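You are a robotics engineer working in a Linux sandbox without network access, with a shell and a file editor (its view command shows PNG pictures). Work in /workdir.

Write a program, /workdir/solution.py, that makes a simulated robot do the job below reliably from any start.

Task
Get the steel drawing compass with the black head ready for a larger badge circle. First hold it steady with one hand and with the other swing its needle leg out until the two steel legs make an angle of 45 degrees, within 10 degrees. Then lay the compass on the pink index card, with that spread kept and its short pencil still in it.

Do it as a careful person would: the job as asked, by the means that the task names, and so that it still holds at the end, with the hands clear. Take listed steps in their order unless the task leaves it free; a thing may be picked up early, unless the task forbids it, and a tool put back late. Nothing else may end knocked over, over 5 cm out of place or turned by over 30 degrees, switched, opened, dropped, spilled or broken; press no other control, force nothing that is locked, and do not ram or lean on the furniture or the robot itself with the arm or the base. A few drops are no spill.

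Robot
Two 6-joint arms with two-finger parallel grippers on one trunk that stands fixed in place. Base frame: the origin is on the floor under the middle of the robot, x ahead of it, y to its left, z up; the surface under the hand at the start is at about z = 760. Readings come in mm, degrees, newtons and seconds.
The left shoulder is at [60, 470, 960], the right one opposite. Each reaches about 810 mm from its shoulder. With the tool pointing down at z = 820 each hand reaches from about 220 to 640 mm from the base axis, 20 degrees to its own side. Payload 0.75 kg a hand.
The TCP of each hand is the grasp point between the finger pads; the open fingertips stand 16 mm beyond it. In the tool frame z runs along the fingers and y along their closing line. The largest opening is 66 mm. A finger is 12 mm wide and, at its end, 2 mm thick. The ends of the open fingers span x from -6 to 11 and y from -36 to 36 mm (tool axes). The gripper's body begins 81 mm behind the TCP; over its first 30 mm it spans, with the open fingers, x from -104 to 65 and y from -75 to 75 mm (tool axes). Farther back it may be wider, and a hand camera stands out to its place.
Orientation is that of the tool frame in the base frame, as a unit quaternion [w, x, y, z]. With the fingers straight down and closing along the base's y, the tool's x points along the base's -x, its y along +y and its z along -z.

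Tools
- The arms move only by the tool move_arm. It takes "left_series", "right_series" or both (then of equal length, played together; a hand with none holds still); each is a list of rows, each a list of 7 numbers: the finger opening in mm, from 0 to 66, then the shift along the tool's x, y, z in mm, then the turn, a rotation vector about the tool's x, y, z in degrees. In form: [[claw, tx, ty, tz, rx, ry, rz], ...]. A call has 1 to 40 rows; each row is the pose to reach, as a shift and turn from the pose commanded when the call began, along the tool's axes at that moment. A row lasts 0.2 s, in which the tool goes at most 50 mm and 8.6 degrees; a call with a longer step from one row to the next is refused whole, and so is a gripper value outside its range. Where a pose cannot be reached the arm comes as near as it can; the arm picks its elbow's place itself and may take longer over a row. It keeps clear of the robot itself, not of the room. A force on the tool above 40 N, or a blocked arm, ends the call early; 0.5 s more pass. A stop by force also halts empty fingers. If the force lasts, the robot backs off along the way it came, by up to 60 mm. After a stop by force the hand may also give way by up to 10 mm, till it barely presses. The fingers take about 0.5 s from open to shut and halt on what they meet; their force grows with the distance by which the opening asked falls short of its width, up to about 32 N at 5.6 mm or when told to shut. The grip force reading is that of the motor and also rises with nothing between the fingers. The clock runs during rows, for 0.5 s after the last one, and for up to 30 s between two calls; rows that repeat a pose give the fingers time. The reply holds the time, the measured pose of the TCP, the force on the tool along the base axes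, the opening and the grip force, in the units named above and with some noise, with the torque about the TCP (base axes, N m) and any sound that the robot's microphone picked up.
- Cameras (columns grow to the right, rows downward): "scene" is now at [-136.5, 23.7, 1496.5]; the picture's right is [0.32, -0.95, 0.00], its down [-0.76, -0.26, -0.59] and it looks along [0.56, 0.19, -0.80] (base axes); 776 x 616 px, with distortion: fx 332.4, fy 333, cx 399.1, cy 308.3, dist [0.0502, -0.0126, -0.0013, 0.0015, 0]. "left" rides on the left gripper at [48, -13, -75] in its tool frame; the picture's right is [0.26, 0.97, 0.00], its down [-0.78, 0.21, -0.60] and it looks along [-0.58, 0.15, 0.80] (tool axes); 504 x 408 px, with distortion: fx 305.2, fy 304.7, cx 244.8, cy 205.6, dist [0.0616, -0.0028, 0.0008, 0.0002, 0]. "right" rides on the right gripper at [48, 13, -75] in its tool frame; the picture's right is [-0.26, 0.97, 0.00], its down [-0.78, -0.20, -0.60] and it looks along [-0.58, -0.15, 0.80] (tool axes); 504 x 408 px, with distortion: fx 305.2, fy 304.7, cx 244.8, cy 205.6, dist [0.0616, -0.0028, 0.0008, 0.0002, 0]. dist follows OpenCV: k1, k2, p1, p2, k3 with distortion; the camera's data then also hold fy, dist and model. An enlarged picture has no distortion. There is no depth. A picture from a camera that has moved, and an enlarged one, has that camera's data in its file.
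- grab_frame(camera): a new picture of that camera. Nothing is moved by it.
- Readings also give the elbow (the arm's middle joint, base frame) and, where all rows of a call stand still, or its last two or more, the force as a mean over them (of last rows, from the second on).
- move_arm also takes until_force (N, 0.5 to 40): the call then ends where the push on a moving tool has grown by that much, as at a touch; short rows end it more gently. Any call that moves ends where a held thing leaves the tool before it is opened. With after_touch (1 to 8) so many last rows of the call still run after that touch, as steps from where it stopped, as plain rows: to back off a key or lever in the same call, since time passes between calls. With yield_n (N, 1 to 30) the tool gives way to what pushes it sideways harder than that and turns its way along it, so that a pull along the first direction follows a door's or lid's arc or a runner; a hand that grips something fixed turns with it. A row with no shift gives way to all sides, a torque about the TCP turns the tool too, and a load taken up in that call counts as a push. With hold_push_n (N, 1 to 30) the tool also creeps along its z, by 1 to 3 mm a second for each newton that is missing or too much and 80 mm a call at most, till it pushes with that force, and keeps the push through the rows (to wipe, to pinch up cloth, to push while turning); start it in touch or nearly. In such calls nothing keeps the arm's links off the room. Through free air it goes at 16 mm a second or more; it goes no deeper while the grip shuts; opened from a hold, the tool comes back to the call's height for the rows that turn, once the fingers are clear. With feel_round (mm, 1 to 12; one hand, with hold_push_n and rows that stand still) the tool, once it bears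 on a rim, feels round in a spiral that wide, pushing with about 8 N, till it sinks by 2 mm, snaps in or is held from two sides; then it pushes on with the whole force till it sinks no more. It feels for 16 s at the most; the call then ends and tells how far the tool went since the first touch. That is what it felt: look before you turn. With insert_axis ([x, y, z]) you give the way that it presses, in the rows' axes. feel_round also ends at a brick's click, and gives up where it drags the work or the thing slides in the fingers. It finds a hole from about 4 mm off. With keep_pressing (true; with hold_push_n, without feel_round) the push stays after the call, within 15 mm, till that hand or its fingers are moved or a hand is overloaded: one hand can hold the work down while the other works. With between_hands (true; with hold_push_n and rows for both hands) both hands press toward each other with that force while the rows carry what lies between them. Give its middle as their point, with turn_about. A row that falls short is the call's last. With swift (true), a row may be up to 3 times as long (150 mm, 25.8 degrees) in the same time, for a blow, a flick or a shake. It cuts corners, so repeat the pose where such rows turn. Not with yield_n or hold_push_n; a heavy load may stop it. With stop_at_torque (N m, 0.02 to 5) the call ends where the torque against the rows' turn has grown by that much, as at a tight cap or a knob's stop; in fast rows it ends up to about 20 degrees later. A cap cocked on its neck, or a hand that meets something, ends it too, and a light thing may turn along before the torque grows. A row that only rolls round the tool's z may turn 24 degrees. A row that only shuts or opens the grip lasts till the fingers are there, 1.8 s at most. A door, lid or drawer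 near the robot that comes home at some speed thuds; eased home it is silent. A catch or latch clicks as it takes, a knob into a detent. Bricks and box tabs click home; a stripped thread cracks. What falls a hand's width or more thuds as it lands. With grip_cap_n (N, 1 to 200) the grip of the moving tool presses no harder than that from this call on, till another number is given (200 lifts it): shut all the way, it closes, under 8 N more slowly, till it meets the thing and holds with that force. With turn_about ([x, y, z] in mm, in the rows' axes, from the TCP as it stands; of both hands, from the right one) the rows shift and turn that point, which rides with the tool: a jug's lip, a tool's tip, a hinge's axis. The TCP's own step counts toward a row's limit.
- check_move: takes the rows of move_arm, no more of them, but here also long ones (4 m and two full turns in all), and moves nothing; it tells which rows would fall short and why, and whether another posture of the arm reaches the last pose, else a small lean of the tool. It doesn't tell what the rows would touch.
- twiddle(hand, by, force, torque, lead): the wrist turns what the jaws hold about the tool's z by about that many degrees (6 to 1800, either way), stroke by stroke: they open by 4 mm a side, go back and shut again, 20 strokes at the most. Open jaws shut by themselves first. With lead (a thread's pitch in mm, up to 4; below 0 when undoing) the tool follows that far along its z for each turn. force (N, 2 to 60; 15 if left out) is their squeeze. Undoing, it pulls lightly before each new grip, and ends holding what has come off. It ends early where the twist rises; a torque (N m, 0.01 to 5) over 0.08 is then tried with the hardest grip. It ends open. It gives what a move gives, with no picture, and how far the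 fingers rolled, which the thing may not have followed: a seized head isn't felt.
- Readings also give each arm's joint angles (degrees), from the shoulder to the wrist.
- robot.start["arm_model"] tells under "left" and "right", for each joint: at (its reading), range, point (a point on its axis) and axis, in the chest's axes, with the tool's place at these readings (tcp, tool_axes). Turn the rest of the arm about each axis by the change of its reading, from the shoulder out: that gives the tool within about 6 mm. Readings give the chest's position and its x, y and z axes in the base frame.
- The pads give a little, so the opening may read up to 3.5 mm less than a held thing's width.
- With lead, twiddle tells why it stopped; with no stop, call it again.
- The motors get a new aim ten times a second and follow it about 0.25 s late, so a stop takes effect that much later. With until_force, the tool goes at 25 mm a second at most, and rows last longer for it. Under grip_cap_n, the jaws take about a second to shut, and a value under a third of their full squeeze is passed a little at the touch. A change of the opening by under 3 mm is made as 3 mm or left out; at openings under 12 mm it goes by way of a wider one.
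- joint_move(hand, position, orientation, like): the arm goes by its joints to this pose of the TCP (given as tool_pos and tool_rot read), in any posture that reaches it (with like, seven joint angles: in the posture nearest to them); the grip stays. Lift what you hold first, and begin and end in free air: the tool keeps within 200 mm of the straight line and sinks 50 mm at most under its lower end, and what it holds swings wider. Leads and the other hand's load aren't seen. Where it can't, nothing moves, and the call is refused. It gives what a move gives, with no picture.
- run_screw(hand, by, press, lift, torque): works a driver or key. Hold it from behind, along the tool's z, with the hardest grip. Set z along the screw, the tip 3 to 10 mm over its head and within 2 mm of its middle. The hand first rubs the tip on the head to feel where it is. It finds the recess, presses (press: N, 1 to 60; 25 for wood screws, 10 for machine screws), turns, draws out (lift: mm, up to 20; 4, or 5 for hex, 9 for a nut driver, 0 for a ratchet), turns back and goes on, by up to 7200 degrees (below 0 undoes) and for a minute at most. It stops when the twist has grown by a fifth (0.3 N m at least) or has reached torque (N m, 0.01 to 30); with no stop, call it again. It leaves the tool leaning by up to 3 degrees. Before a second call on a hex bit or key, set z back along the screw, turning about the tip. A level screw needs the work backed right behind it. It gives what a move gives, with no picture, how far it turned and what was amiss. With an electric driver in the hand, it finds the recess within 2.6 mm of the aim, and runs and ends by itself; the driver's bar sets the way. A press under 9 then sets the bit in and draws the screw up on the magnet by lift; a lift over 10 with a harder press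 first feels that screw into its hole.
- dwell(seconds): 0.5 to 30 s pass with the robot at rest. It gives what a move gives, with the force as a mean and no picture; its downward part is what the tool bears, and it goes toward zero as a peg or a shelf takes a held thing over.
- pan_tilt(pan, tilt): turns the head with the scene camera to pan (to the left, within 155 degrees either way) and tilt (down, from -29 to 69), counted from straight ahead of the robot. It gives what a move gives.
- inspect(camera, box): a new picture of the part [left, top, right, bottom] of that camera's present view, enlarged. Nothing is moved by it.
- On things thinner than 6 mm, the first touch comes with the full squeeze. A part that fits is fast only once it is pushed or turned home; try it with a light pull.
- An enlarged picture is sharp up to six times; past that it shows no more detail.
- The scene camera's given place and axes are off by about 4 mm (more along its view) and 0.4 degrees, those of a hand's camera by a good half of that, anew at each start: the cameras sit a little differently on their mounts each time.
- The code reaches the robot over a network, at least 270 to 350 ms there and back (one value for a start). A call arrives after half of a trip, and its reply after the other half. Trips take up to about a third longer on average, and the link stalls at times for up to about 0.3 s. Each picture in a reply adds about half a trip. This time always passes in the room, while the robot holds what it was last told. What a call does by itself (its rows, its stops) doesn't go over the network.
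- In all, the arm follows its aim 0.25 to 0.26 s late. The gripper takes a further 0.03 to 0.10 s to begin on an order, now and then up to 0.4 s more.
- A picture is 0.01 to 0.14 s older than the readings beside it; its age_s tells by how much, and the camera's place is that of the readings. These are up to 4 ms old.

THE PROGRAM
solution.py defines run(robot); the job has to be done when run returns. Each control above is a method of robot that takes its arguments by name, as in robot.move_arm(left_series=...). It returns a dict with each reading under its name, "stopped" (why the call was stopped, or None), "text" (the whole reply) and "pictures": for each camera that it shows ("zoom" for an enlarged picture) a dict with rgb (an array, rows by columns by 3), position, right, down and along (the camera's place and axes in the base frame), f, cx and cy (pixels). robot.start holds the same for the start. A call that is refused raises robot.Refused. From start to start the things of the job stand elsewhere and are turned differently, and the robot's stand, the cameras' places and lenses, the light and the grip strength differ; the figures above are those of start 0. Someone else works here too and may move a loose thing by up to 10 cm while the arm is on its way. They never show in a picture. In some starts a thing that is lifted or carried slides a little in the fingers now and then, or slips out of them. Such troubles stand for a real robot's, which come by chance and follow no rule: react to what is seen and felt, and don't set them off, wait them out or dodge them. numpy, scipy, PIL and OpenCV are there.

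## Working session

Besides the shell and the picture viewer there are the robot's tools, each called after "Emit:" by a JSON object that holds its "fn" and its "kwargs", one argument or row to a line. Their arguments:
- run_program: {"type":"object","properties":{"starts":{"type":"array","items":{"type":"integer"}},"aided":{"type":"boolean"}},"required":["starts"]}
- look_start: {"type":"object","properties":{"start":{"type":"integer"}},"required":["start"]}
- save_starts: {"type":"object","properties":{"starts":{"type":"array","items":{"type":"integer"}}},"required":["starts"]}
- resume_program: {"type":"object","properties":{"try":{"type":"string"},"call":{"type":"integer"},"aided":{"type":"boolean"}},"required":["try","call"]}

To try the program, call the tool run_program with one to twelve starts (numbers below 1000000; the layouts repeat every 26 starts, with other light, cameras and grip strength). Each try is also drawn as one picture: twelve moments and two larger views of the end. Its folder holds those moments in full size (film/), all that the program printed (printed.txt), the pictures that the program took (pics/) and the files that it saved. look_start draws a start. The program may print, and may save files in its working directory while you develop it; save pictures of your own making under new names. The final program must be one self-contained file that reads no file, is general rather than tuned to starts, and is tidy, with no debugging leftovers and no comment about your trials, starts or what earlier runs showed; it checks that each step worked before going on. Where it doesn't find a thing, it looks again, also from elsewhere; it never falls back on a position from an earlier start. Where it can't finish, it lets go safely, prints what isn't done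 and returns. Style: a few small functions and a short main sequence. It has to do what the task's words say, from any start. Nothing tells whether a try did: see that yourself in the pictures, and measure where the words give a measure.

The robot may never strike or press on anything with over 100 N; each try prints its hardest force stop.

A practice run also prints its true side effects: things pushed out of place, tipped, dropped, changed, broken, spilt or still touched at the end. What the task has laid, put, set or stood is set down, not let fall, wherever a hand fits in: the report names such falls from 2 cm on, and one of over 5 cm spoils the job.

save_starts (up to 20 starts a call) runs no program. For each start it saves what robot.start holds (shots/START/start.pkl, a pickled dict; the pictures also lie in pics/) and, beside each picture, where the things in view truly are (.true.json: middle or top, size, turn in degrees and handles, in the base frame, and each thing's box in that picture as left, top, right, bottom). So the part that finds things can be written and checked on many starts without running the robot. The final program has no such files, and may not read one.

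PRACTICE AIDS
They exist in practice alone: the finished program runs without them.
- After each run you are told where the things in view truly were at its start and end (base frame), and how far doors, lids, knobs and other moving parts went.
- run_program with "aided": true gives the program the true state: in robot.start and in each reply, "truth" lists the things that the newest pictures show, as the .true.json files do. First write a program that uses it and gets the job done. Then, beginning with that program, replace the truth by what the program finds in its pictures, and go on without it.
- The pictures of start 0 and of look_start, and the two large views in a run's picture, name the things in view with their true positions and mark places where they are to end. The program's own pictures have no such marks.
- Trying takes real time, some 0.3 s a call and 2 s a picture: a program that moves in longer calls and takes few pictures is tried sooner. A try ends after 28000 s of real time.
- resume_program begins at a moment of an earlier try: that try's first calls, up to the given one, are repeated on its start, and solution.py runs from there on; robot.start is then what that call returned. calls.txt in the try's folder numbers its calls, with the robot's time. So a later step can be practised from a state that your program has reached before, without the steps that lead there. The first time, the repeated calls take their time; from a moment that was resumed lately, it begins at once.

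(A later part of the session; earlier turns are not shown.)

Emit:
{"fn": "run_program", "kwargs": {
  "starts": [6,0,4,5,7,9],
  "aided": true
}}

```text
start 6: the program ran to its end; ended at 261 s after 104 calls; force stops 0; side effects: none; picture: runs/013_start6/film.png
truly, at the start (base frame, mm): drawing compass middle [534.0, 685.0, 765.0], turned -45.0 degrees; compass needle leg middle [525.0, 705.0, 764.0], turned to 23.6 degrees (shut 6.0, open 90.0); index card middle [679.0, 430.0, 761.0], turned -136.0 degrees; left table drawer middle [351.0, 860.0, 665.0], slid to 0.0 (shut 0.0, open 300.0); compass head middle [495.0, 679.0, 765.0], turned to 11.8 degrees (shut 0.0, open 48.0); drawing sheet middle [474.0, 994.0, 760.0], its own corners [[295.0, 1030.0, 760.0], [500.0, 814.0, 760.0], [652.0, 959.0, 760.0], [448.0, 1174.0, 760.0]], 100% lying open; paper offcut middle [240.0, 1160.0, 760.0], its own corners [[201.0, 1161.0, 760.0], [272.0, 1136.0, 760.0], [280.0, 1158.0, 760.0], [209.0, 1184.0, 760.0]], 100% lying open; short pencil middle [552.0, 685.0, 766.0], turned 30.0 degrees
truly, at the end (base frame, mm): drawing compass middle [534.0, 685.0, 765.0], turned -45.0 degrees; compass needle leg middle [525.0, 705.0, 764.0], turned to 23.6 degrees (shut 6.0, open 90.0); index card middle [679.0, 430.0, 761.0], turned -136.0 degrees; compass head middle [495.0, 679.0, 765.0], turned to 11.8 degrees (shut 0.0, open 48.0); short pencil middle [552.0, 685.0, 766.0], turned 30.0 degrees; compass clamp nut middle [570.0, 686.0, 766.0], turned to 0.0 degrees (shut 0.0, open 180.0)
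truly, parts that move: compass needle leg turns from 6 (shut) to 90 (open) degrees: 23.6 at the start, 23.6 to 23.6 on the way, 23.6 at the end; left table drawer slides from 0 (shut) to 300 (open) mm: 0 at the start, 0 to 0 on the way, 0 at the end; compass head turns from 0 (shut) to 48 (open) degrees: 11.8 at the start, 11.8 to 11.8 on the way, 11.8 at the end; compass clamp nut turns from 0 (shut) to 180 (open) degrees: 0 at the start, 0 to 0 on the way, 0 at the end; right table drawer slides from 0 (shut) to 300 (open) mm: 0 at the start, 0 to 0 on the way, 0 at the end
Setback: the left hand can't get there
Setback: the left hand can't get there
Setback: the left hand can't get there
Setback: the left hand can't get there
Setback: the left hand can't get there
Setback: the left hand can't get there
Setback: the left hand can't get there
Setback: the left hand can't get there
Not done: the legs stand at 20 degrees

start 0: the program ran to its end; ended at 309 s after 220 calls; force stops 1, the hardest at 40 N; side effects: none; picture: runs/013_start0/film.png
truly, at the start (base frame, mm): drawing compass middle [462.0, 7.0, 765.0], turned -90.0 degrees; compass needle leg middle [469.0, 27.0, 764.0], turned to 23.6 degrees (shut 6.0, open 90.0); index card middle [331.0, -35.0, 761.0], turned -107.0 degrees; short pencil middle [474.0, -6.0, 766.0], turned -15.0 degrees; compass head middle [430.0, 30.0, 765.0], turned to 11.8 degrees (shut 0.0, open 48.0); steel ruler middle [661.0, -116.0, 760.0], turned -90.0 degrees; large paper disc middle [575.0, -335.0, 760.0], its own corners [[547.0, -307.0, 760.0], [547.0, -363.0, 760.0], [603.0, -363.0, 760.0], [604.0, -307.0, 760.0]], 100% lying open; left table drawer middle [456.0, 260.0, 665.0],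 slid to 0.0 (shut 0.0, open 300.0); drawing sheet middle [638.0, 268.0, 760.0], its own corners [[537.0, 419.0, 760.0], [529.0, 122.0, 760.0], [739.0, 117.0, 760.0], [747.0, 414.0, 760.0]], 100% lying open; right table drawer middle [456.0, -360.0, 665.0], slid to 0.0 (shut 0.0, open 300.0); medium paper disc middle [570.0, -425.0, 760.0], its own corners [[543.0, -412.0, 760.0], [557.0, -453.0, 760.0], [597.0, -438.0, 760.0], [583.0, -398.0, 760.0]], 100% lying open; large paper disc middle [695.0, -350.0, 760.0], its own corners [[662.0, -327.0, 760.0], [672.0, -382.0, 760.0], [727.0, -373.0, 760.0], [718.0, -317.0, 760.0]], 100% lying open; pen cap middle [790.0, -86.0, 765.0], turned 2.0 degrees; glue cap middle [820.0, -180.0, 838.0], turned -90.0 degrees
truly, at the end (base frame, mm): drawing compass middle [339.0, -118.0, 768.0], turned 159.0 degrees; compass needle leg middle [369.0, -135.0, 765.0], turned to 45.5 degrees (shut 6.0, open 90.0); index card middle [340.0, -112.0, 761.0], turned -106.0 degrees; medium paper disc middle [570.0, -425.0, 760.0], its own corners [[543.0, -412.0, 760.0], [557.0, -453.0, 760.0], [597.0, -438.0, 760.0], [583.0, -398.0, 760.0]], 100% lying open; large paper disc middle [575.0, -335.0, 760.0], its own corners [[547.0, -307.0, 760.0], [547.0, -363.0, 760.0], [603.0, -363.0, 760.0], [604.0, -307.0, 760.0]], 100% lying open; small paper disc middle [565.0, -497.0, 760.0], its own corners [[545.0, -495.0, 760.0], [563.0, -517.0, 760.0], [585.0, -499.0, 760.0], [567.0, -477.0, 760.0]], 100% lying open; right table drawer middle [456.0, -360.0, 665.0], slid to 0.0 (shut 0.0, open 300.0); compass clamp nut middle [306.0, -133.0, 768.0], turned to 0.0 degrees (shut 0.0, open 180.0); paper offcut middle [590.0, 550.0, 760.0], its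 own corners [[563.0, 579.0, 760.0], [595.0, 511.0, 760.0], [617.0, 521.0, 760.0], [585.0, 589.0, 760.0]], 100% lying open; left table drawer middle [456.0, 260.0, 665.0], slid to 0.0 (shut 0.0, open 300.0); short pencil middle [322.0, -125.0, 768.0], turned -125.0 degrees; drawing sheet middle [638.0, 268.0, 760.0], its own corners [[537.0, 419.0, 760.0], [529.0, 122.0, 760.0], [739.0, 117.0, 760.0], [747.0, 414.0, 760.0]], 100% lying open; compass head middle [372.0, -96.0, 768.0], turned to 22.7 degrees (shut 0.0, open 48.0); ribbon middle [595.0, -573.0, 761.0], its own corners [[537.0, -560.0, 760.0], [539.0, -581.0, 760.0], [652.0, -584.0, 760.0], [650.0, -563.0, 760.0]], 100% lying open; large paper disc middle [695.0, -350.0, 760.0], its own corners [[662.0, -327.0, 760.0], [672.0, -382.0, 760.0], [727.0, -373.0, 760.0], [718.0, -317.0, 760.0]], 100% lying open; safety pin middle [685.0, -470.0, 761.0], turned -55.0 degrees
truly, parts that move: compass needle leg turns from 6 (shut) to 90 (open) degrees: 23.6 at the start, 23.6 to 46.1 on the way, 45.5 at the end; compass head turns from 0 (shut) to 48 (open) degrees: 11.8 at the start, 11.8 to 23 on the way, 22.7 at the end; left table drawer slides from 0 (shut) to 300 (open) mm: 0 at the start, 0 to 0 on the way, 0 at the end; right table drawer slides from 0 (shut) to 300 (open) mm: 0 at the start, 0 to 0 on the way, 0 at the end; compass clamp nut turns from 0 (shut) to 180 (open) degrees: 0 at the start, 0 to 0 on the way, 0 at the end; glue stick knob turns from 0 (shut) to 180 (open) degrees: -0 at the start, -0 to -0 on the way, -0 at the end
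Setback: the left hand stopped short: stopped in row 1 (left hand): the force on the tool passed its limit at 40 N (the readings are from after the stop); the commanded pose is now the measured one
Done: the compass lies on the card, spread to 40 degrees.

start 4: the program ran to its end; ended at 332 s after 251 calls; force stops 0; side effects: none; picture: runs/013_start4/film.png
truly, at the start (base frame, mm): drawing compass middle [412.0, 7.0, 765.0], turned -90.0 degrees; compass needle leg middle [419.0, 27.0, 764.0], turned to 23.6 degrees (shut 6.0, open 90.0); index card middle [419.0, -183.0, 761.0], turned -121.0 degrees; compass clamp nut middle [438.0, -19.0, 766.0], turned to 0.0 degrees (shut 0.0, open 180.0); short pencil middle [424.0, -6.0, 766.0], turned -15.0 degrees; compass head middle [380.0, 30.0, 765.0], turned to 11.8 degrees (shut 0.0, open 48.0); large paper disc middle [525.0, -335.0, 760.0], its own corners [[497.0, -307.0, 760.0], [497.0, -363.0, 760.0], [553.0, -363.0, 760.0], [554.0, -307.0, 760.0]], 100% lying open; steel ruler middle [611.0, -116.0, 760.0], turned -90.0 degrees; medium paper disc middle [520.0, -425.0, 760.0], its own corners [[493.0, -412.0, 760.0], [507.0, -452.0, 760.0], [547.0, -438.0, 760.0], [533.0, -398.0, 760.0]], 100% lying open; large paper disc middle [645.0, -350.0, 760.0], its own corners [[612.0, -327.0, 760.0], [622.0, -382.0, 760.0], [677.0, -373.0, 760.0], [668.0, -317.0, 760.0]], 100% lying open; drawing sheet middle [588.0, 268.0, 760.0], its own corners [[487.0, 419.0, 760.0], [479.0, 122.0, 760.0], [689.0, 117.0, 760.0], [697.0, 414.0, 760.0]], 100% lying open; glue cap middle [770.0, -180.0, 838.0], turned -90.0 degrees; small paper disc middle [515.0, -497.0, 760.0], its own corners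 [[495.0, -495.0, 760.0], [513.0, -517.0, 760.0], [535.0, -499.0, 760.0], [517.0, -477.0, 760.0]], 100% lying open; pen cap middle [740.0, -86.0, 765.0], turned 2.0 degrees; glue stick middle [770.0, -180.0, 803.0], turned -90.0 degrees; sketch pen middle [737.0, -29.0, 765.0], turned 2.0 degrees
truly, at the end (base frame, mm): drawing compass middle [426.0, -187.0, 767.0], turned -31.0 degrees; compass needle leg middle [401.0, -165.0, 766.0], turned to 41.9 degrees (shut 6.0, open 90.0); index card middle [422.0, -184.0, 761.0], turned -121.0 degrees; medium paper disc middle [520.0, -425.0, 760.0], its own corners [[493.0, -412.0, 760.0], [507.0, -452.0, 760.0], [547.0, -438.0, 760.0], [533.0, -398.0, 760.0]], 100% lying open; large paper disc middle [525.0, -335.0, 760.0], its own corners [[497.0, -307.0, 760.0], [497.0, -363.0, 760.0], [553.0, -363.0, 760.0], [554.0, -307.0, 760.0]], 100% lying open; compass head middle [389.0, -202.0, 768.0], turned to 21.0 degrees (shut 0.0, open 48.0); small paper disc middle [515.0, -497.0, 760.0], its own corners [[495.0, -495.0, 760.0], [513.0, -517.0, 760.0], [535.0, -499.0, 760.0], [517.0, -477.0, 760.0]], 100% lying open; short pencil middle [444.0, -183.0, 768.0], turned 45.0 degrees; compass clamp nut middle [461.0, -178.0, 768.0], turned to 0.0 degrees (shut 0.0, open 180.0); paper offcut middle [540.0, 550.0, 760.0], its own corners [[513.0, 579.0, 760.0], [545.0, 511.0, 760.0], [567.0, 521.0, 760.0], [535.0, 589.0, 760.0]], 100% lying open; drawing sheet middle [588.0, 268.0, 760.0], its own corners [[487.0, 419.0, 760.0], [479.0, 122.0, 760.0], [689.0, 117.0, 760.0], [697.0, 414.0, 760.0]], 100% lying open; ribbon middle [545.0, -573.0, 761.0], its own corners [[487.0, -560.0, 760.0], [489.0, -581.0, 760.0], [602.0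, -584.0, 760.0], [600.0, -563.0, 760.0]], 100% lying open; large paper disc middle [645.0, -350.0, 760.0], its own corners [[612.0, -327.0, 760.0], [622.0, -382.0, 760.0], [677.0, -373.0, 760.0], [668.0, -317.0, 760.0]], 100% lying open; safety pin middle [635.0, -470.0, 761.0], turned -55.0 degrees; ribbon middle [550.0, -625.0, 761.0], its own corners [[494.0, -609.0, 760.0], [495.0, -630.0, 760.0], [606.0, -641.0, 760.0], [606.0, -619.0, 760.0]], 100% lying open; round badge card middle [675.0, -550.0, 761.0], turned -90.0 degrees
truly, parts that move: compass needle leg turns from 6 (shut) to 90 (open) degrees: 23.6 at the start, 23.6 to 45.8 on the way, 41.9 at the end; compass clamp nut turns from 0 (shut) to 180 (open) degrees: 0 at the start, 0 to 0 on the way, 0 at the end; compass head turns from 0 (shut) to 48 (open) degrees: 11.8 at the start, 11.8 to 22.9 on the way, 21 at the end; silver safety pin point turns from 0 (shut) to 28 (open) degrees: 0 at the start, 0 to 0 on the way, 0 at the end
Done: the compass lies on the card, spread to 41 degrees.

start 5: the program ran to its end; ended at 247 s after 173 calls; force stops 0; side effects: none; picture: runs/013_start5/film.png
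truly, at the start (base frame, mm): drawing compass middle [412.0, 107.0, 765.0], turned -90.0 degrees; compass needle leg middle [419.0, 127.0, 764.0], turned to 23.6 degrees (shut 6.0, open 90.0); index card middle [396.0, -142.0, 761.0], turned 74.0 degrees; compass clamp nut middle [438.0, 81.0, 766.0], turned to 0.0 degrees (shut 0.0, open 180.0); short pencil middle [424.0, 94.0, 766.0], turned -15.0 degrees; compass head middle [380.0, 130.0, 765.0], turned to 11.8 degrees (shut 0.0, open 48.0); large paper disc middle [525.0, -235.0, 760.0], its own corners [[497.0, -207.0, 760.0], [497.0, -263.0, 760.0], [553.0, -263.0, 760.0], [554.0, -207.0, 760.0]], 100% lying open; drawing sheet middle [588.0, 368.0, 760.0], its own corners [[487.0, 519.0, 760.0], [479.0, 222.0, 760.0], [689.0, 217.0, 760.0], [697.0, 514.0, 760.0]], 100% lying open; steel ruler middle [611.0, -16.0, 760.0], turned -90.0 degrees; medium paper disc middle [520.0, -325.0, 760.0], its own corners [[493.0, -312.0, 760.0], [507.0, -352.0, 760.0], [547.0, -338.0, 760.0], [533.0, -298.0, 760.0]], 100% lying open; large paper disc middle [645.0, -250.0, 760.0], its own corners [[612.0, -227.0, 760.0], [622.0, -282.0, 760.0], [677.0, -273.0, 760.0], [668.0, -217.0, 760.0]], 100% lying open; small paper disc middle [515.0, -397.0, 760.0], its own corners [[495.0, -395.0, 760.0], [513.0, -417.0, 760.0], [535.0, -399.0, 760.0], [517.0, -377.0, 760.0]], 100% lying open; long pencil middle [735.0, 350.0, 764.0], turned -86.0 degrees; glue cap middle [770.0, -80.0, 838.0], turned -90.0 degrees
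truly, at the end (base frame, mm): drawing compass middle [398.0, -144.0, 767.0], turned -23.0 degrees; compass needle leg middle [368.0, -125.0, 766.0], turned to 44.9 degrees (shut 6.0, open 90.0); index card middle [395.0, -143.0, 761.0], turned 73.0 degrees; small paper disc middle [515.0, -397.0, 760.0], its own corners [[495.0, -395.0, 760.0], [513.0, -417.0, 760.0], [535.0, -399.0, 760.0], [517.0, -377.0, 760.0]], 100% lying open; medium paper disc middle [520.0, -325.0, 760.0], its own corners [[493.0, -312.0, 760.0], [507.0, -352.0, 760.0], [547.0, -338.0, 760.0], [533.0, -298.0, 760.0]], 100% lying open; ribbon middle [545.0, -473.0, 761.0], its own corners [[487.0, -460.0, 760.0], [489.0, -481.0, 760.0], [602.0, -484.0, 760.0], [600.0, -463.0, 760.0]], 100% lying open; large paper disc middle [525.0, -235.0, 760.0], its own corners [[497.0, -207.0, 760.0], [497.0, -263.0, 760.0], [553.0, -263.0, 760.0], [554.0, -207.0, 760.0]], 100% lying open; drawing sheet middle [588.0, 368.0, 760.0], its own corners [[487.0, 519.0, 760.0], [479.0, 222.0, 760.0], [689.0, 217.0, 760.0], [697.0, 514.0, 760.0]], 100% lying open; compass head middle [364.0, -164.0, 768.0], turned to 22.4 degrees (shut 0.0, open 48.0); ribbon middle [550.0, -525.0, 761.0], its own corners [[494.0, -509.0, 760.0], [495.0, -530.0, 760.0], [606.0, -541.0, 760.0], [606.0, -519.0, 760.0]], 100% lying open; short pencil middle [415.0, -138.0, 768.0], turned 52.0 degrees; compass clamp nut middle [432.0, -130.0, 768.0], turned to 0.0 degrees (shut 0.0, open 180.0); safety pin middle [635.0, -370.0, 761.0], turned -55.0 degrees; ribbon middle [556.0, -577.0, 761.0], its own corners [[501.0, -557.0, 760.0], [500.0, -578.0, 761.0], [611.0, -596.0, 760.0], [612.0, -575.0, 760.0]], 100% lying open; large paper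 disc middle [645.0, -250.0, 760.0], its own corners [[612.0, -227.0, 760.0], [622.0, -282.0, 760.0], [677.0, -273.0, 760.0], [668.0, -217.0, 760.0]], 100% lying open; round badge card middle [675.0, -450.0, 761.0], turned -90.0 degrees
truly, parts that move: compass needle leg turns from 6 (shut) to 90 (open) degrees: 23.6 at the start, 23.6 to 46.1 on the way, 44.9 at the end; compass clamp nut turns from 0 (shut) to 180 (open) degrees: 0 at the start, 0 to 0 on the way, 0 at the end; compass head turns from 0 (shut) to 48 (open) degrees: 11.8 at the start, 11.8 to 23.1 on the way, 22.4 at the end; glue stick knob turns from 0 (shut) to 180 (open) degrees: -0 at the start, -0 to -0 on the way, -0 at the end
Done: the compass lies on the card, spread to 44 degrees.

start 7: the program ran to its end; ended at 268 s after 191 calls; force stops 0; side effects: none; picture: runs/013_start7/film.png
truly, at the start (base frame, mm): drawing compass middle [412.0, 157.0, 765.0], turned -90.0 degrees; compass needle leg middle [419.0, 177.0, 764.0], turned to 23.6 degrees (shut 6.0, open 90.0); index card middle [277.0, -89.0, 761.0], turned 177.0 degrees; short pencil middle [424.0, 144.0, 766.0], turned -15.0 degrees; compass head middle [380.0, 180.0, 765.0], turned to 11.8 degrees (shut 0.0, open 48.0); large paper disc middle [525.0, -185.0, 760.0], its own corners [[497.0, -157.0, 760.0], [497.0, -213.0, 760.0], [553.0, -213.0, 760.0], [554.0, -157.0, 760.0]], 100% lying open; drawing sheet middle [588.0, 418.0, 760.0], its own corners [[487.0, 569.0, 760.0], [479.0, 272.0, 760.0], [689.0, 267.0, 760.0], [697.0, 564.0, 760.0]], 100% lying open; medium paper disc middle [520.0, -275.0, 760.0], its own corners [[493.0, -262.0, 760.0], [507.0, -302.0, 760.0], [547.0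, -288.0, 760.0], [533.0, -248.0, 760.0]], 100% lying open; steel ruler middle [611.0, 34.0, 760.0], turned -90.0 degrees; small paper disc middle [515.0, -347.0, 760.0], its own corners [[495.0, -345.0, 760.0], [513.0, -367.0, 760.0], [535.0, -349.0, 760.0], [517.0, -327.0, 760.0]], 100% lying open; long pencil middle [735.0, 400.0, 764.0], turned -86.0 degrees; large paper disc middle [645.0, -200.0, 760.0], its own corners [[612.0, -177.0, 760.0], [622.0, -232.0, 760.0], [677.0, -223.0, 760.0], [668.0, -167.0, 760.0]], 100% lying open
truly, at the end (base frame, mm): drawing compass middle [278.0, -86.0, 767.0], turned 80.0 degrees; compass needle leg middle [267.0, -119.0, 766.0], turned to 44.6 degrees (shut 6.0, open 90.0); index card middle [277.0, -87.0, 761.0], turned 177.0 degrees; small paper disc middle [515.0, -347.0, 760.0], its own corners [[495.0, -345.0, 760.0], [513.0, -367.0, 760.0], [535.0, -349.0, 760.0], [517.0, -327.0, 760.0]], 100% lying open; ribbon middle [545.0, -423.0, 761.0], its own corners [[487.0, -410.0, 760.0], [489.0, -431.0, 760.0], [602.0, -434.0, 760.0], [600.0, -413.0, 760.0]], 100% lying open; medium paper disc middle [520.0, -275.0, 760.0], its own corners [[493.0, -262.0, 760.0], [507.0, -302.0, 760.0], [547.0, -288.0, 760.0], [533.0, -248.0, 760.0]], 100% lying open; ribbon middle [550.0, -475.0, 761.0], its own corners [[494.0, -459.0, 760.0], [495.0, -480.0, 760.0], [606.0, -491.0, 760.0], [606.0, -469.0, 760.0]], 100% lying open; drawing sheet middle [588.0, 418.0, 760.0], its own corners [[487.0, 569.0, 760.0], [479.0, 272.0, 760.0], [689.0, 267.0, 760.0], [697.0, 564.0, 760.0]], 100% lying open; ribbon middle [556.0, -527.0, 761.0], its own corners [[501.0, -507.0, 760.0], [500.0, -528.0, 761.0], [611.0, -546.0, 760.0],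 [612.0, -525.0, 760.0]], 100% lying open; large paper disc middle [525.0, -185.0, 760.0], its own corners [[497.0, -157.0, 760.0], [497.0, -213.0, 760.0], [553.0, -213.0, 760.0], [554.0, -157.0, 760.0]], 100% lying open; safety pin middle [635.0, -320.0, 761.0], turned -55.0 degrees; compass head middle [306.0, -115.0, 768.0], turned to 22.3 degrees (shut 0.0, open 48.0); round badge card middle [675.0, -400.0, 761.0], turned -90.0 degrees; round badge card middle [685.0, -485.0, 761.0], turned -90.0 degrees; large paper disc middle [645.0, -200.0, 760.0], its own corners [[612.0, -177.0, 760.0], [622.0, -232.0, 760.0], [677.0, -223.0, 760.0], [668.0, -167.0, 760.0]], 100% lying open; short pencil middle [268.0, -71.0, 768.0], turned 156.0 degrees
truly, parts that move: compass needle leg turns from 6 (shut) to 90 (open) degrees: 23.6 at the start, 23.6 to 47.2 on the way, 44.6 at the end; compass head turns from 0 (shut) to 48 (open) degrees: 11.8 at the start, 11.8 to 23.6 on the way, 22.3 at the end; compass clamp nut turns from 0 (shut) to 180 (open) degrees: 0 at the start, 0 to 0 on the way, 0 at the end; glue stick knob turns from 0 (shut) to 180 (open) degrees: -0 at the start, -0 to -0 on the way, -0 at the end
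Done: the compass lies on the card, spread to 43 degrees.

start 9: the program ran to its end; ended at 117 s after 80 calls; force stops 0; side effects: none; picture: runs/013_start9/film.png
truly, at the start (base frame, mm): drawing compass middle [462.0, 57.0, 765.0], turned -90.0 degrees; compass needle leg middle [469.0, 77.0, 764.0], turned to 23.6 degrees (shut 6.0, open 90.0); index card middle [389.0, -128.0, 761.0], turned 145.0 degrees; compass head middle [430.0, 80.0, 765.0], turned to 11.8 degrees (shut 0.0, open 48.0); short pencil middle [474.0, 44.0, 766.0], turned -15.0 degrees; left table drawer middle [456.0, 310.0, 665.0], slid to 0.0 (shut 0.0, open 300.0); large paper disc middle [575.0, -285.0, 760.0], its own corners [[547.0, -257.0, 760.0], [547.0, -313.0, 760.0], [603.0, -313.0, 760.0], [604.0, -257.0, 760.0]], 100% lying open; drawing sheet middle [638.0, 318.0, 760.0], its own corners [[537.0, 469.0, 760.0], [529.0, 172.0, 760.0], [739.0, 167.0, 760.0], [747.0, 464.0, 760.0]], 100% lying open; right table drawer middle [456.0, -310.0, 665.0], slid to 0.0 (shut 0.0, open 300.0); medium paper disc middle [570.0, -375.0, 760.0], its own corners [[543.0, -362.0, 760.0], [557.0, -403.0, 760.0], [597.0, -388.0, 760.0], [583.0, -348.0, 760.0]], 100% lying open; steel ruler middle [661.0, -66.0, 760.0], turned -90.0 degrees
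truly, at the end (base frame, mm): drawing compass middle [381.0, -131.0, 767.0], turned -136.0 degrees; compass needle leg middle [411.0, -111.0, 766.0], turned to 46.7 degrees (shut 6.0, open 90.0); index card middle [388.0, -128.0, 761.0], turned 144.0 degrees; medium paper disc middle [570.0, -375.0, 760.0], its own corners [[543.0, -362.0, 760.0], [557.0, -403.0, 760.0], [597.0, -388.0, 760.0], [583.0, -348.0, 760.0]], 100% lying open; small paper disc middle [565.0, -447.0, 760.0], its own corners [[545.0, -445.0, 760.0], [563.0, -467.0, 760.0], [585.0, -449.0, 760.0], [567.0, -427.0, 760.0]], 100% lying open; compass clamp nut middle [380.0, -168.0, 768.0], turned to 0.0 degrees (shut 0.0, open 180.0); large paper disc middle [575.0, -285.0, 760.0], its own corners [[547.0, -257.0, 760.0], [547.0, -313.0, 760.0], [603.0, -313.0, 760.0], [604.0, -257.0, 760.0]], 100% lying open; short pencil middle [380.0, -149.0, 768.0], turned -61.0 degrees; left table drawer middle [456.0, 310.0, 665.0], slid to 0.0 (shut 0.0, open 300.0); right table drawer middle [456.0, -310.0, 665.0], slid to 0.0 (shut 0.0, open 300.0); ribbon middle [595.0, -523.0, 761.0], its own corners [[537.0, -510.0, 760.0], [539.0, -531.0, 760.0], [652.0, -534.0, 760.0], [650.0, -513.0, 760.0]], 100% lying open; drawing sheet middle [638.0, 318.0, 760.0], its own corners [[537.0, 469.0, 760.0], [529.0, 172.0, 760.0], [739.0, 167.0, 760.0], [747.0, 464.0, 760.0]], 100% lying open; compass head middle [376.0, -92.0, 768.0], turned to 23.4 degrees (shut 0.0, open 48.0); ribbon middle [600.0, -575.0, 761.0], its own corners [[544.0, -559.0, 760.0], [545.0, -580.0, 760.0], [656.0, -591.0, 760.0], [656.0, -569.0, 760.0]], 100% lying open; paper offcut middle [590.0, 600.0, 760.0], its own corners [[563.0,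 629.0, 760.0], [595.0, 561.0, 760.0], [617.0, 571.0, 760.0], [585.0, 639.0, 760.0]], 100% lying open; safety pin middle [685.0, -420.0, 761.0], turned -55.0 degrees
truly, parts that move: compass needle leg turns from 6 (shut) to 90 (open) degrees: 23.6 at the start, 23.6 to 46.7 on the way, 46.7 at the end; compass head turns from 0 (shut) to 48 (open) degrees: 11.8 at the start, 11.8 to 23.4 on the way, 23.4 at the end; left table drawer slides from 0 (shut) to 300 (open) mm: 0 at the start, 0 to 0 on the way, 0 at the end; right table drawer slides from 0 (shut) to 300 (open) mm: 0 at the start, 0 to 0 on the way, 0 at the end; compass clamp nut turns from 0 (shut) to 180 (open) degrees: 0 at the start, 0 to 0 on the way, 0 at the end; glue stick knob turns from 0 (shut) to 180 (open) degrees: -0 at the start, -0 to -0 on the way, -0 at the end
Done: the compass lies on the card, spread to 44 degrees.
```

```bash
cd /workdir; cat > lg.sh <<'E'
#!/bin/bash
# brief log
grep -v "^    [0-9]\|SHIFT\|FIND \[" runs/$1/log.txt | sed 's/ lag \[.*//; s/| match.*//; s/np.float64//' | cut -c1-${2:-170}
E
chmod +x lg.sh; head -48 runs/013_start6/log.txt | cut -c1-200; grep -n "SETBACK" -B22 -A10 runs/013_start0/log.txt | cut -c1-220
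```

```text
  SHIFT [ 1.5 -0.7  0.3]
  SHIFT [-4.3 -4.   7.4]
== survey call 0 t 0
== clear_hands call 0 t 0
    1 5.3 ml [395.5 528.1 974.6] q [ -9   0 107  -1  75 -20] F [17  3  2] w 66.0  
    2 7.9 ml [381.4 387.7 969.6] q [ 15  -1 109  -1  74   0] F [15 -4  1] w 66.0  
    3 8.9 jl [380.5 384.8 969.5] q [ 15  -1 109   0  74   0] F [16 -5  2] w 66.0  
    4 14.1 mr [ 381.7 -382.1  973.7] q [ 15  -2 109   1  74  -1] F [14  5  0] w 66.0  
    5 15.2 jr [ 380.5 -385.3  973.1] q [ 15  -2 109   0  74   0] F [8 0 0] w 66.0  
      TRUTH [495.0, 679.0, 765.0] [-0.01, 0.09, 1.0] 23.6 [[534.0, 711.0, 763.0]]
  CARD 007_scene Card(centre=array([683., 432., 760.]), yaw=np.float64(43.0))
      TRUTH [495.0, 679.0, 765.0] [-0.01, 0.09, 1.0] 23.6 [[534.0, 711.0, 763.0]]
  FIT 008_zoom piv [498.9 681.3 764.9] h 26.9 up [0.1 2.8] s 20.4 | 1.00 1.00 1.00 0.83 0.88 0.86 0.75 1.00 | match d [-1.1 -0.3  0.1]
  FIND [-3.3 -0.8 -0.1] guess piv [502.3 682.1 765. ] h 30.0 up [0. 0.] s 20.0
== pick_up call 8 t 16.4
    9 27.2 ml [483.7 568.8 888.8] q [ -4  18 103 -25  54 -96] F [ 3 -2  6] w 66.0  
    10 30.0 ml [492.7 675.8 851.9] q [ -23   20  112  -15   20 -156] F [4 0 6] w 66.0  
  go left [493.8 677.9 853.8] yaw 33.9 lean 30.0 err [-1.1 -2.1 -1.9] lag [ 0.2 -0.1 -0.1  0.   0.   1. ] [ 0.  -1.9  0.  -0.9 -0.4  0.4]
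      TRUTH [495.0, 679.0, 765.0] [-0.01, 0.09, 1.0] 23.6 [[534.0, 711.0, 763.0]]
  SHIFT [ 1.4 -0.9  1.7]
  FIT 012_left piv [498.5 674.8 762.4] h 26.1 up [-4.   0.8] s 19.8 | 1.00 1.00 1.00 0.93 1.00 1.00 1.00 0.94 | match d [1.4 0.4 2.5]
  FIND [-0.4 -6.4 -2.5] guess piv [498.9 681.3 764.9] h 26.9 up [0.1 2.8] s 20.4
    13 37.2 ml [477.3 367.7 846. ] q [ 24  37  82 -22  83 -42] F [-17   8   2] w 30.0  
    14 40.4 ml [400.3 238.3 847.3] q [34 41 75  1 95 -1] F [ 17 -12  -4] w 30.0  
  go left [400.  240.  851.8] yaw 145.9 lean 30.0 err [ 0.3 -1.7 -4.5] lag [ 0.2 -0.1  0.3  0.   0.   1. ] [-0.1 -2.6  0.  -0.3 -0.2 -0.3]
!! SETBACK the left hand can't get there
== survey call 14 t 40.4
== clear_hands call 14 t 40.4
    15 41.6 ml [397.4 238.6 886. ] q [ 34  37  73   0 100   0] F [ 0  0 -9] w 30.0  
    16 44.4 ml [379.  386.  983.1] q [ 15  -4 109   0  74  -1] F [15 -6  4] w 66.0  
    17 45.5 jl [379.4 385.4 979.7] q [ 15  -3 109   0  74   0] F [-3  2  2] w 66.0  
      TRUTH [495.0, 679.0, 765.0] [-0.01, 0.09, 1.0] 23.6 [[534.0, 711.0, 763.0]]
  CARD 019_scene Card(centre=array([683., 432., 760.]), yaw=np.float64(44.5))
      TRUTH [495.0, 679.0, 765.0] [-0.01, 0.09, 1.0] 23.6 [[534.0, 711.0, 763.0]]
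  FIT 020_zoom piv [498.9 681.2 764.9] h 26.9 up [0.1 2.8] s 20.3 | 1.00 1.00 1.00 0.83 0.88 0.86 0.70 1.00 | match d [-1.1 -0.2  0.1]
  FIND [-3.4 -0.9 -0.1] guess piv [502.3 682.1 765. ] h 30.0 up [0. 0.] s 20.0
== pick_up call 20 t 46.8
    21 57.1 ml [483.8 570.1 892.1] q [ -5  17 103 -24  55 -98] F [3 0 7] w 66.0  
    22 60.1 ml [493.4 677.3 852.6] q [ -23   20  112  -16   20 -156] F [4 0 6] w 66.0  
  go left [493.8 677.8 853.8] yaw 33.9 lean 30.0 err [-0.4 -0.5 -1.2] lag [ 0.2 -0.2  0.2 -0.1  0.4  0.9] [ 0.1 -2.1 -0.8 -0.6 -0.4  0.1]
      TRUTH [495.0, 679.0, 765.0] [-0.01, 0.09, 1.0] 23.6 [[534.0, 711.0, 763.0]]
  SHIFT [ 1.5 -0.7  1.8]
  FIT 024_left piv [498.6 674.6 762.7] h 26.0 up [-3.7  0.2] s 19.8 | 1.00 1.00 1.00 0.93 1.00 1.00 1.00 0.94 | match d [ 0.3 -0.3  2.3]
  FIND [-0.3 -6.7 -2.3] guess piv [498.9 681.2 764.9] h 26.9 up [0.1 2.8] s 20.3
    25 67.3 ml [483.1 367.1 851.8] q [ 24  37  80 -22  84 -42] F [-18   8   2] w 30.0  
    26 70.7 ml [399.4 240.3 847.4] q [34 41 75  1 95  0] F [ 20 -13  -5] w 30.0  
  go left [400.  240.  851.9] yaw 145.9 lean 30.0 err [-0.6  0.3 -4.5] lag [ 0.2 -0.2  0.1 -0.1  0.4  0.9] [-0.2 -2.7 -0.8  0.  -0.2 -0.3]
!! SETBACK the left hand can't get there
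317-== put_down call 194 t 271.0
318-    195 272.9 ml [374.7 -85.3 810.3] q [ 52  65  34  29  71 105] F [-19  24   3] w 15.0  
319-    196 274.0 ml [370.6 -87.5 810.9] q [ 52  66  33  29  72 106] F [-19  25   2] w 15.0  
320-    197 275.1 ml [371.2 -84.2 804.2] q [ 52  66  34  29  71 105] F [ 21 -27  -7] w 15.0  
321-    198 276.1 ml [374.2 -86.9 815.4] q [ 52  65  33  30  71 105] F [ 2 -3 -8] w 15.0  
322-    199 277.2 ml [373.9 -84.7 807.9] q [ 52  65  34  29  71 104] F [-1  2  2] w 15.0  
323-  go left [372.7 -86.6 810.4] yaw -120.1 lean 30.0 err [ 1.2  1.9 -2.5] lag [ 0.1  0.1 -0.2 -0.   0.8  0.2] [-0.1 -2.8 -2.2 -0.4 -0.  -0.6]
324-    200 278.2 ml [375.  -87.7 799.6] q [ 52  67  34  30  70 104] F [-11  15   4] w 15.0  
325-    201 279.3 ml [375.9 -89.  796.8] q [ 52  67  33  30  70 104] F [-18  24   3] w 15.0  
326-    202 280.4 ml [376.1 -89.  794. ] q [ 52  68  33  30  70 104] F [-17  24   3] w 15.0  
327-    203 281.4 ml [375.3 -90.4 791.7] q [ 52  68  32  30  69 104] F [-18  23   4] w 15.0  
328-    204 282.5 ml [374.9 -90.6 790.3] q [ 52  68  32  30  69 104] F [-18  24   4] w 15.0  
329-    205 283.6 ml [374.8 -90.3 788.5] q [ 52  68  32  30  69 104] F [-18  23   6] w 15.0  
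330-    206 284.6 ml [375.7 -90.9 788.7] q [ 52  68  32  30  69 104] F [-7 10  5] w 15.0  
331-    207 285.7 ml [376.3 -92.  788.5] q [ 52  69  32  30  69 103] F [ 4 -4  5] w 15.0  
332-    208 286.7 ml [375.4 -91.2 784.9] q [ 52  69  32  30  69 103] F [-14  19   6] w 15.0  
333-    209 287.9 ml [375.2 -91.2 782.8] q [ 52  69  32  30  69 103] F [-12  16   7] w 15.0  
334-    210 288.9 ml [375.3 -91.4 781.6] q [ 52  69  32  30  68 103] F [-17  23   7] w 15.0  
335-    211 290.0 ml [376.4 -92.5 783.7] q [ 52  69  32  30  68 103] F [-24  30  10] w 15.0  
336-  TOUCH left [372.7 -86.6 780.4] yaw -120.1 lean 30.0 err [ 3.7 -5.9  3.3]
337-    212 291.1 ml [377.9 -94.2 787.8] q [ 52  69  31  30  69 103] F [ 2 -4  1] w 25.9 stopped in row 1 (left hand): the force on the tool passed its limit at 40 N (the readings are from after the stop); the commanded 
338-    213 292.2 jl [377.4 -93.  784.3] q [ 52  69  31  30  68 103] F [1 0 6] w 17.1  
339:!! SETBACK the left hand stopped short: stopped in row 1 (left hand): the force on the tool passed its limit at 40 N (the readings are from after the stop); the commanded pose is now the measured one
340-== survey call 213 t 292.2
341-== clear_hands call 213 t 292.2
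342-    214 294.4 ml [374.5 -87.3 891.5] q [ 52  65  18  28  85 112] F [-1  0 -7] w 30.1  
343-    215 299.9 ml [426.  292.8 938. ] q [24 19 88  3 82 27] F [15 -8  0] w 66.1  
344-    216 302.1 ml [381.1 385.  966.4] q [ 15   0 109   0  74   0] F [15 -4  1] w 66.1  
345-    217 303.2 jl [380.6 385.3 968.8] q [ 15  -1 109   0  74   0] F [14 -4  0] w 66.1  
346-      TRUTH [372.0, -96.0, 768.0] [0.04, -0.06, 1.0] 45.5 [[367.0, -146.0, 765.0]]
347-  CARD 219_scene Card(centre=array([ 343., -115.,  760.]), yaw=np.float64(74.5))
348-      TRUTH [372.0, -96.0, 768.0] [0.04, -0.06, 1.0] 45.5 [[367.0, -146.0, 765.0]]
349-  FIT 220_zoom piv [ 375.7 -102.6  765.1] h -119.3 up [-2.1  1.5] s 39.8 | 1.00 1.00 1.00 0.90 0.38 0.07 0.50 0.89 | match d [ 0.3 -0.7 -0.1]
```

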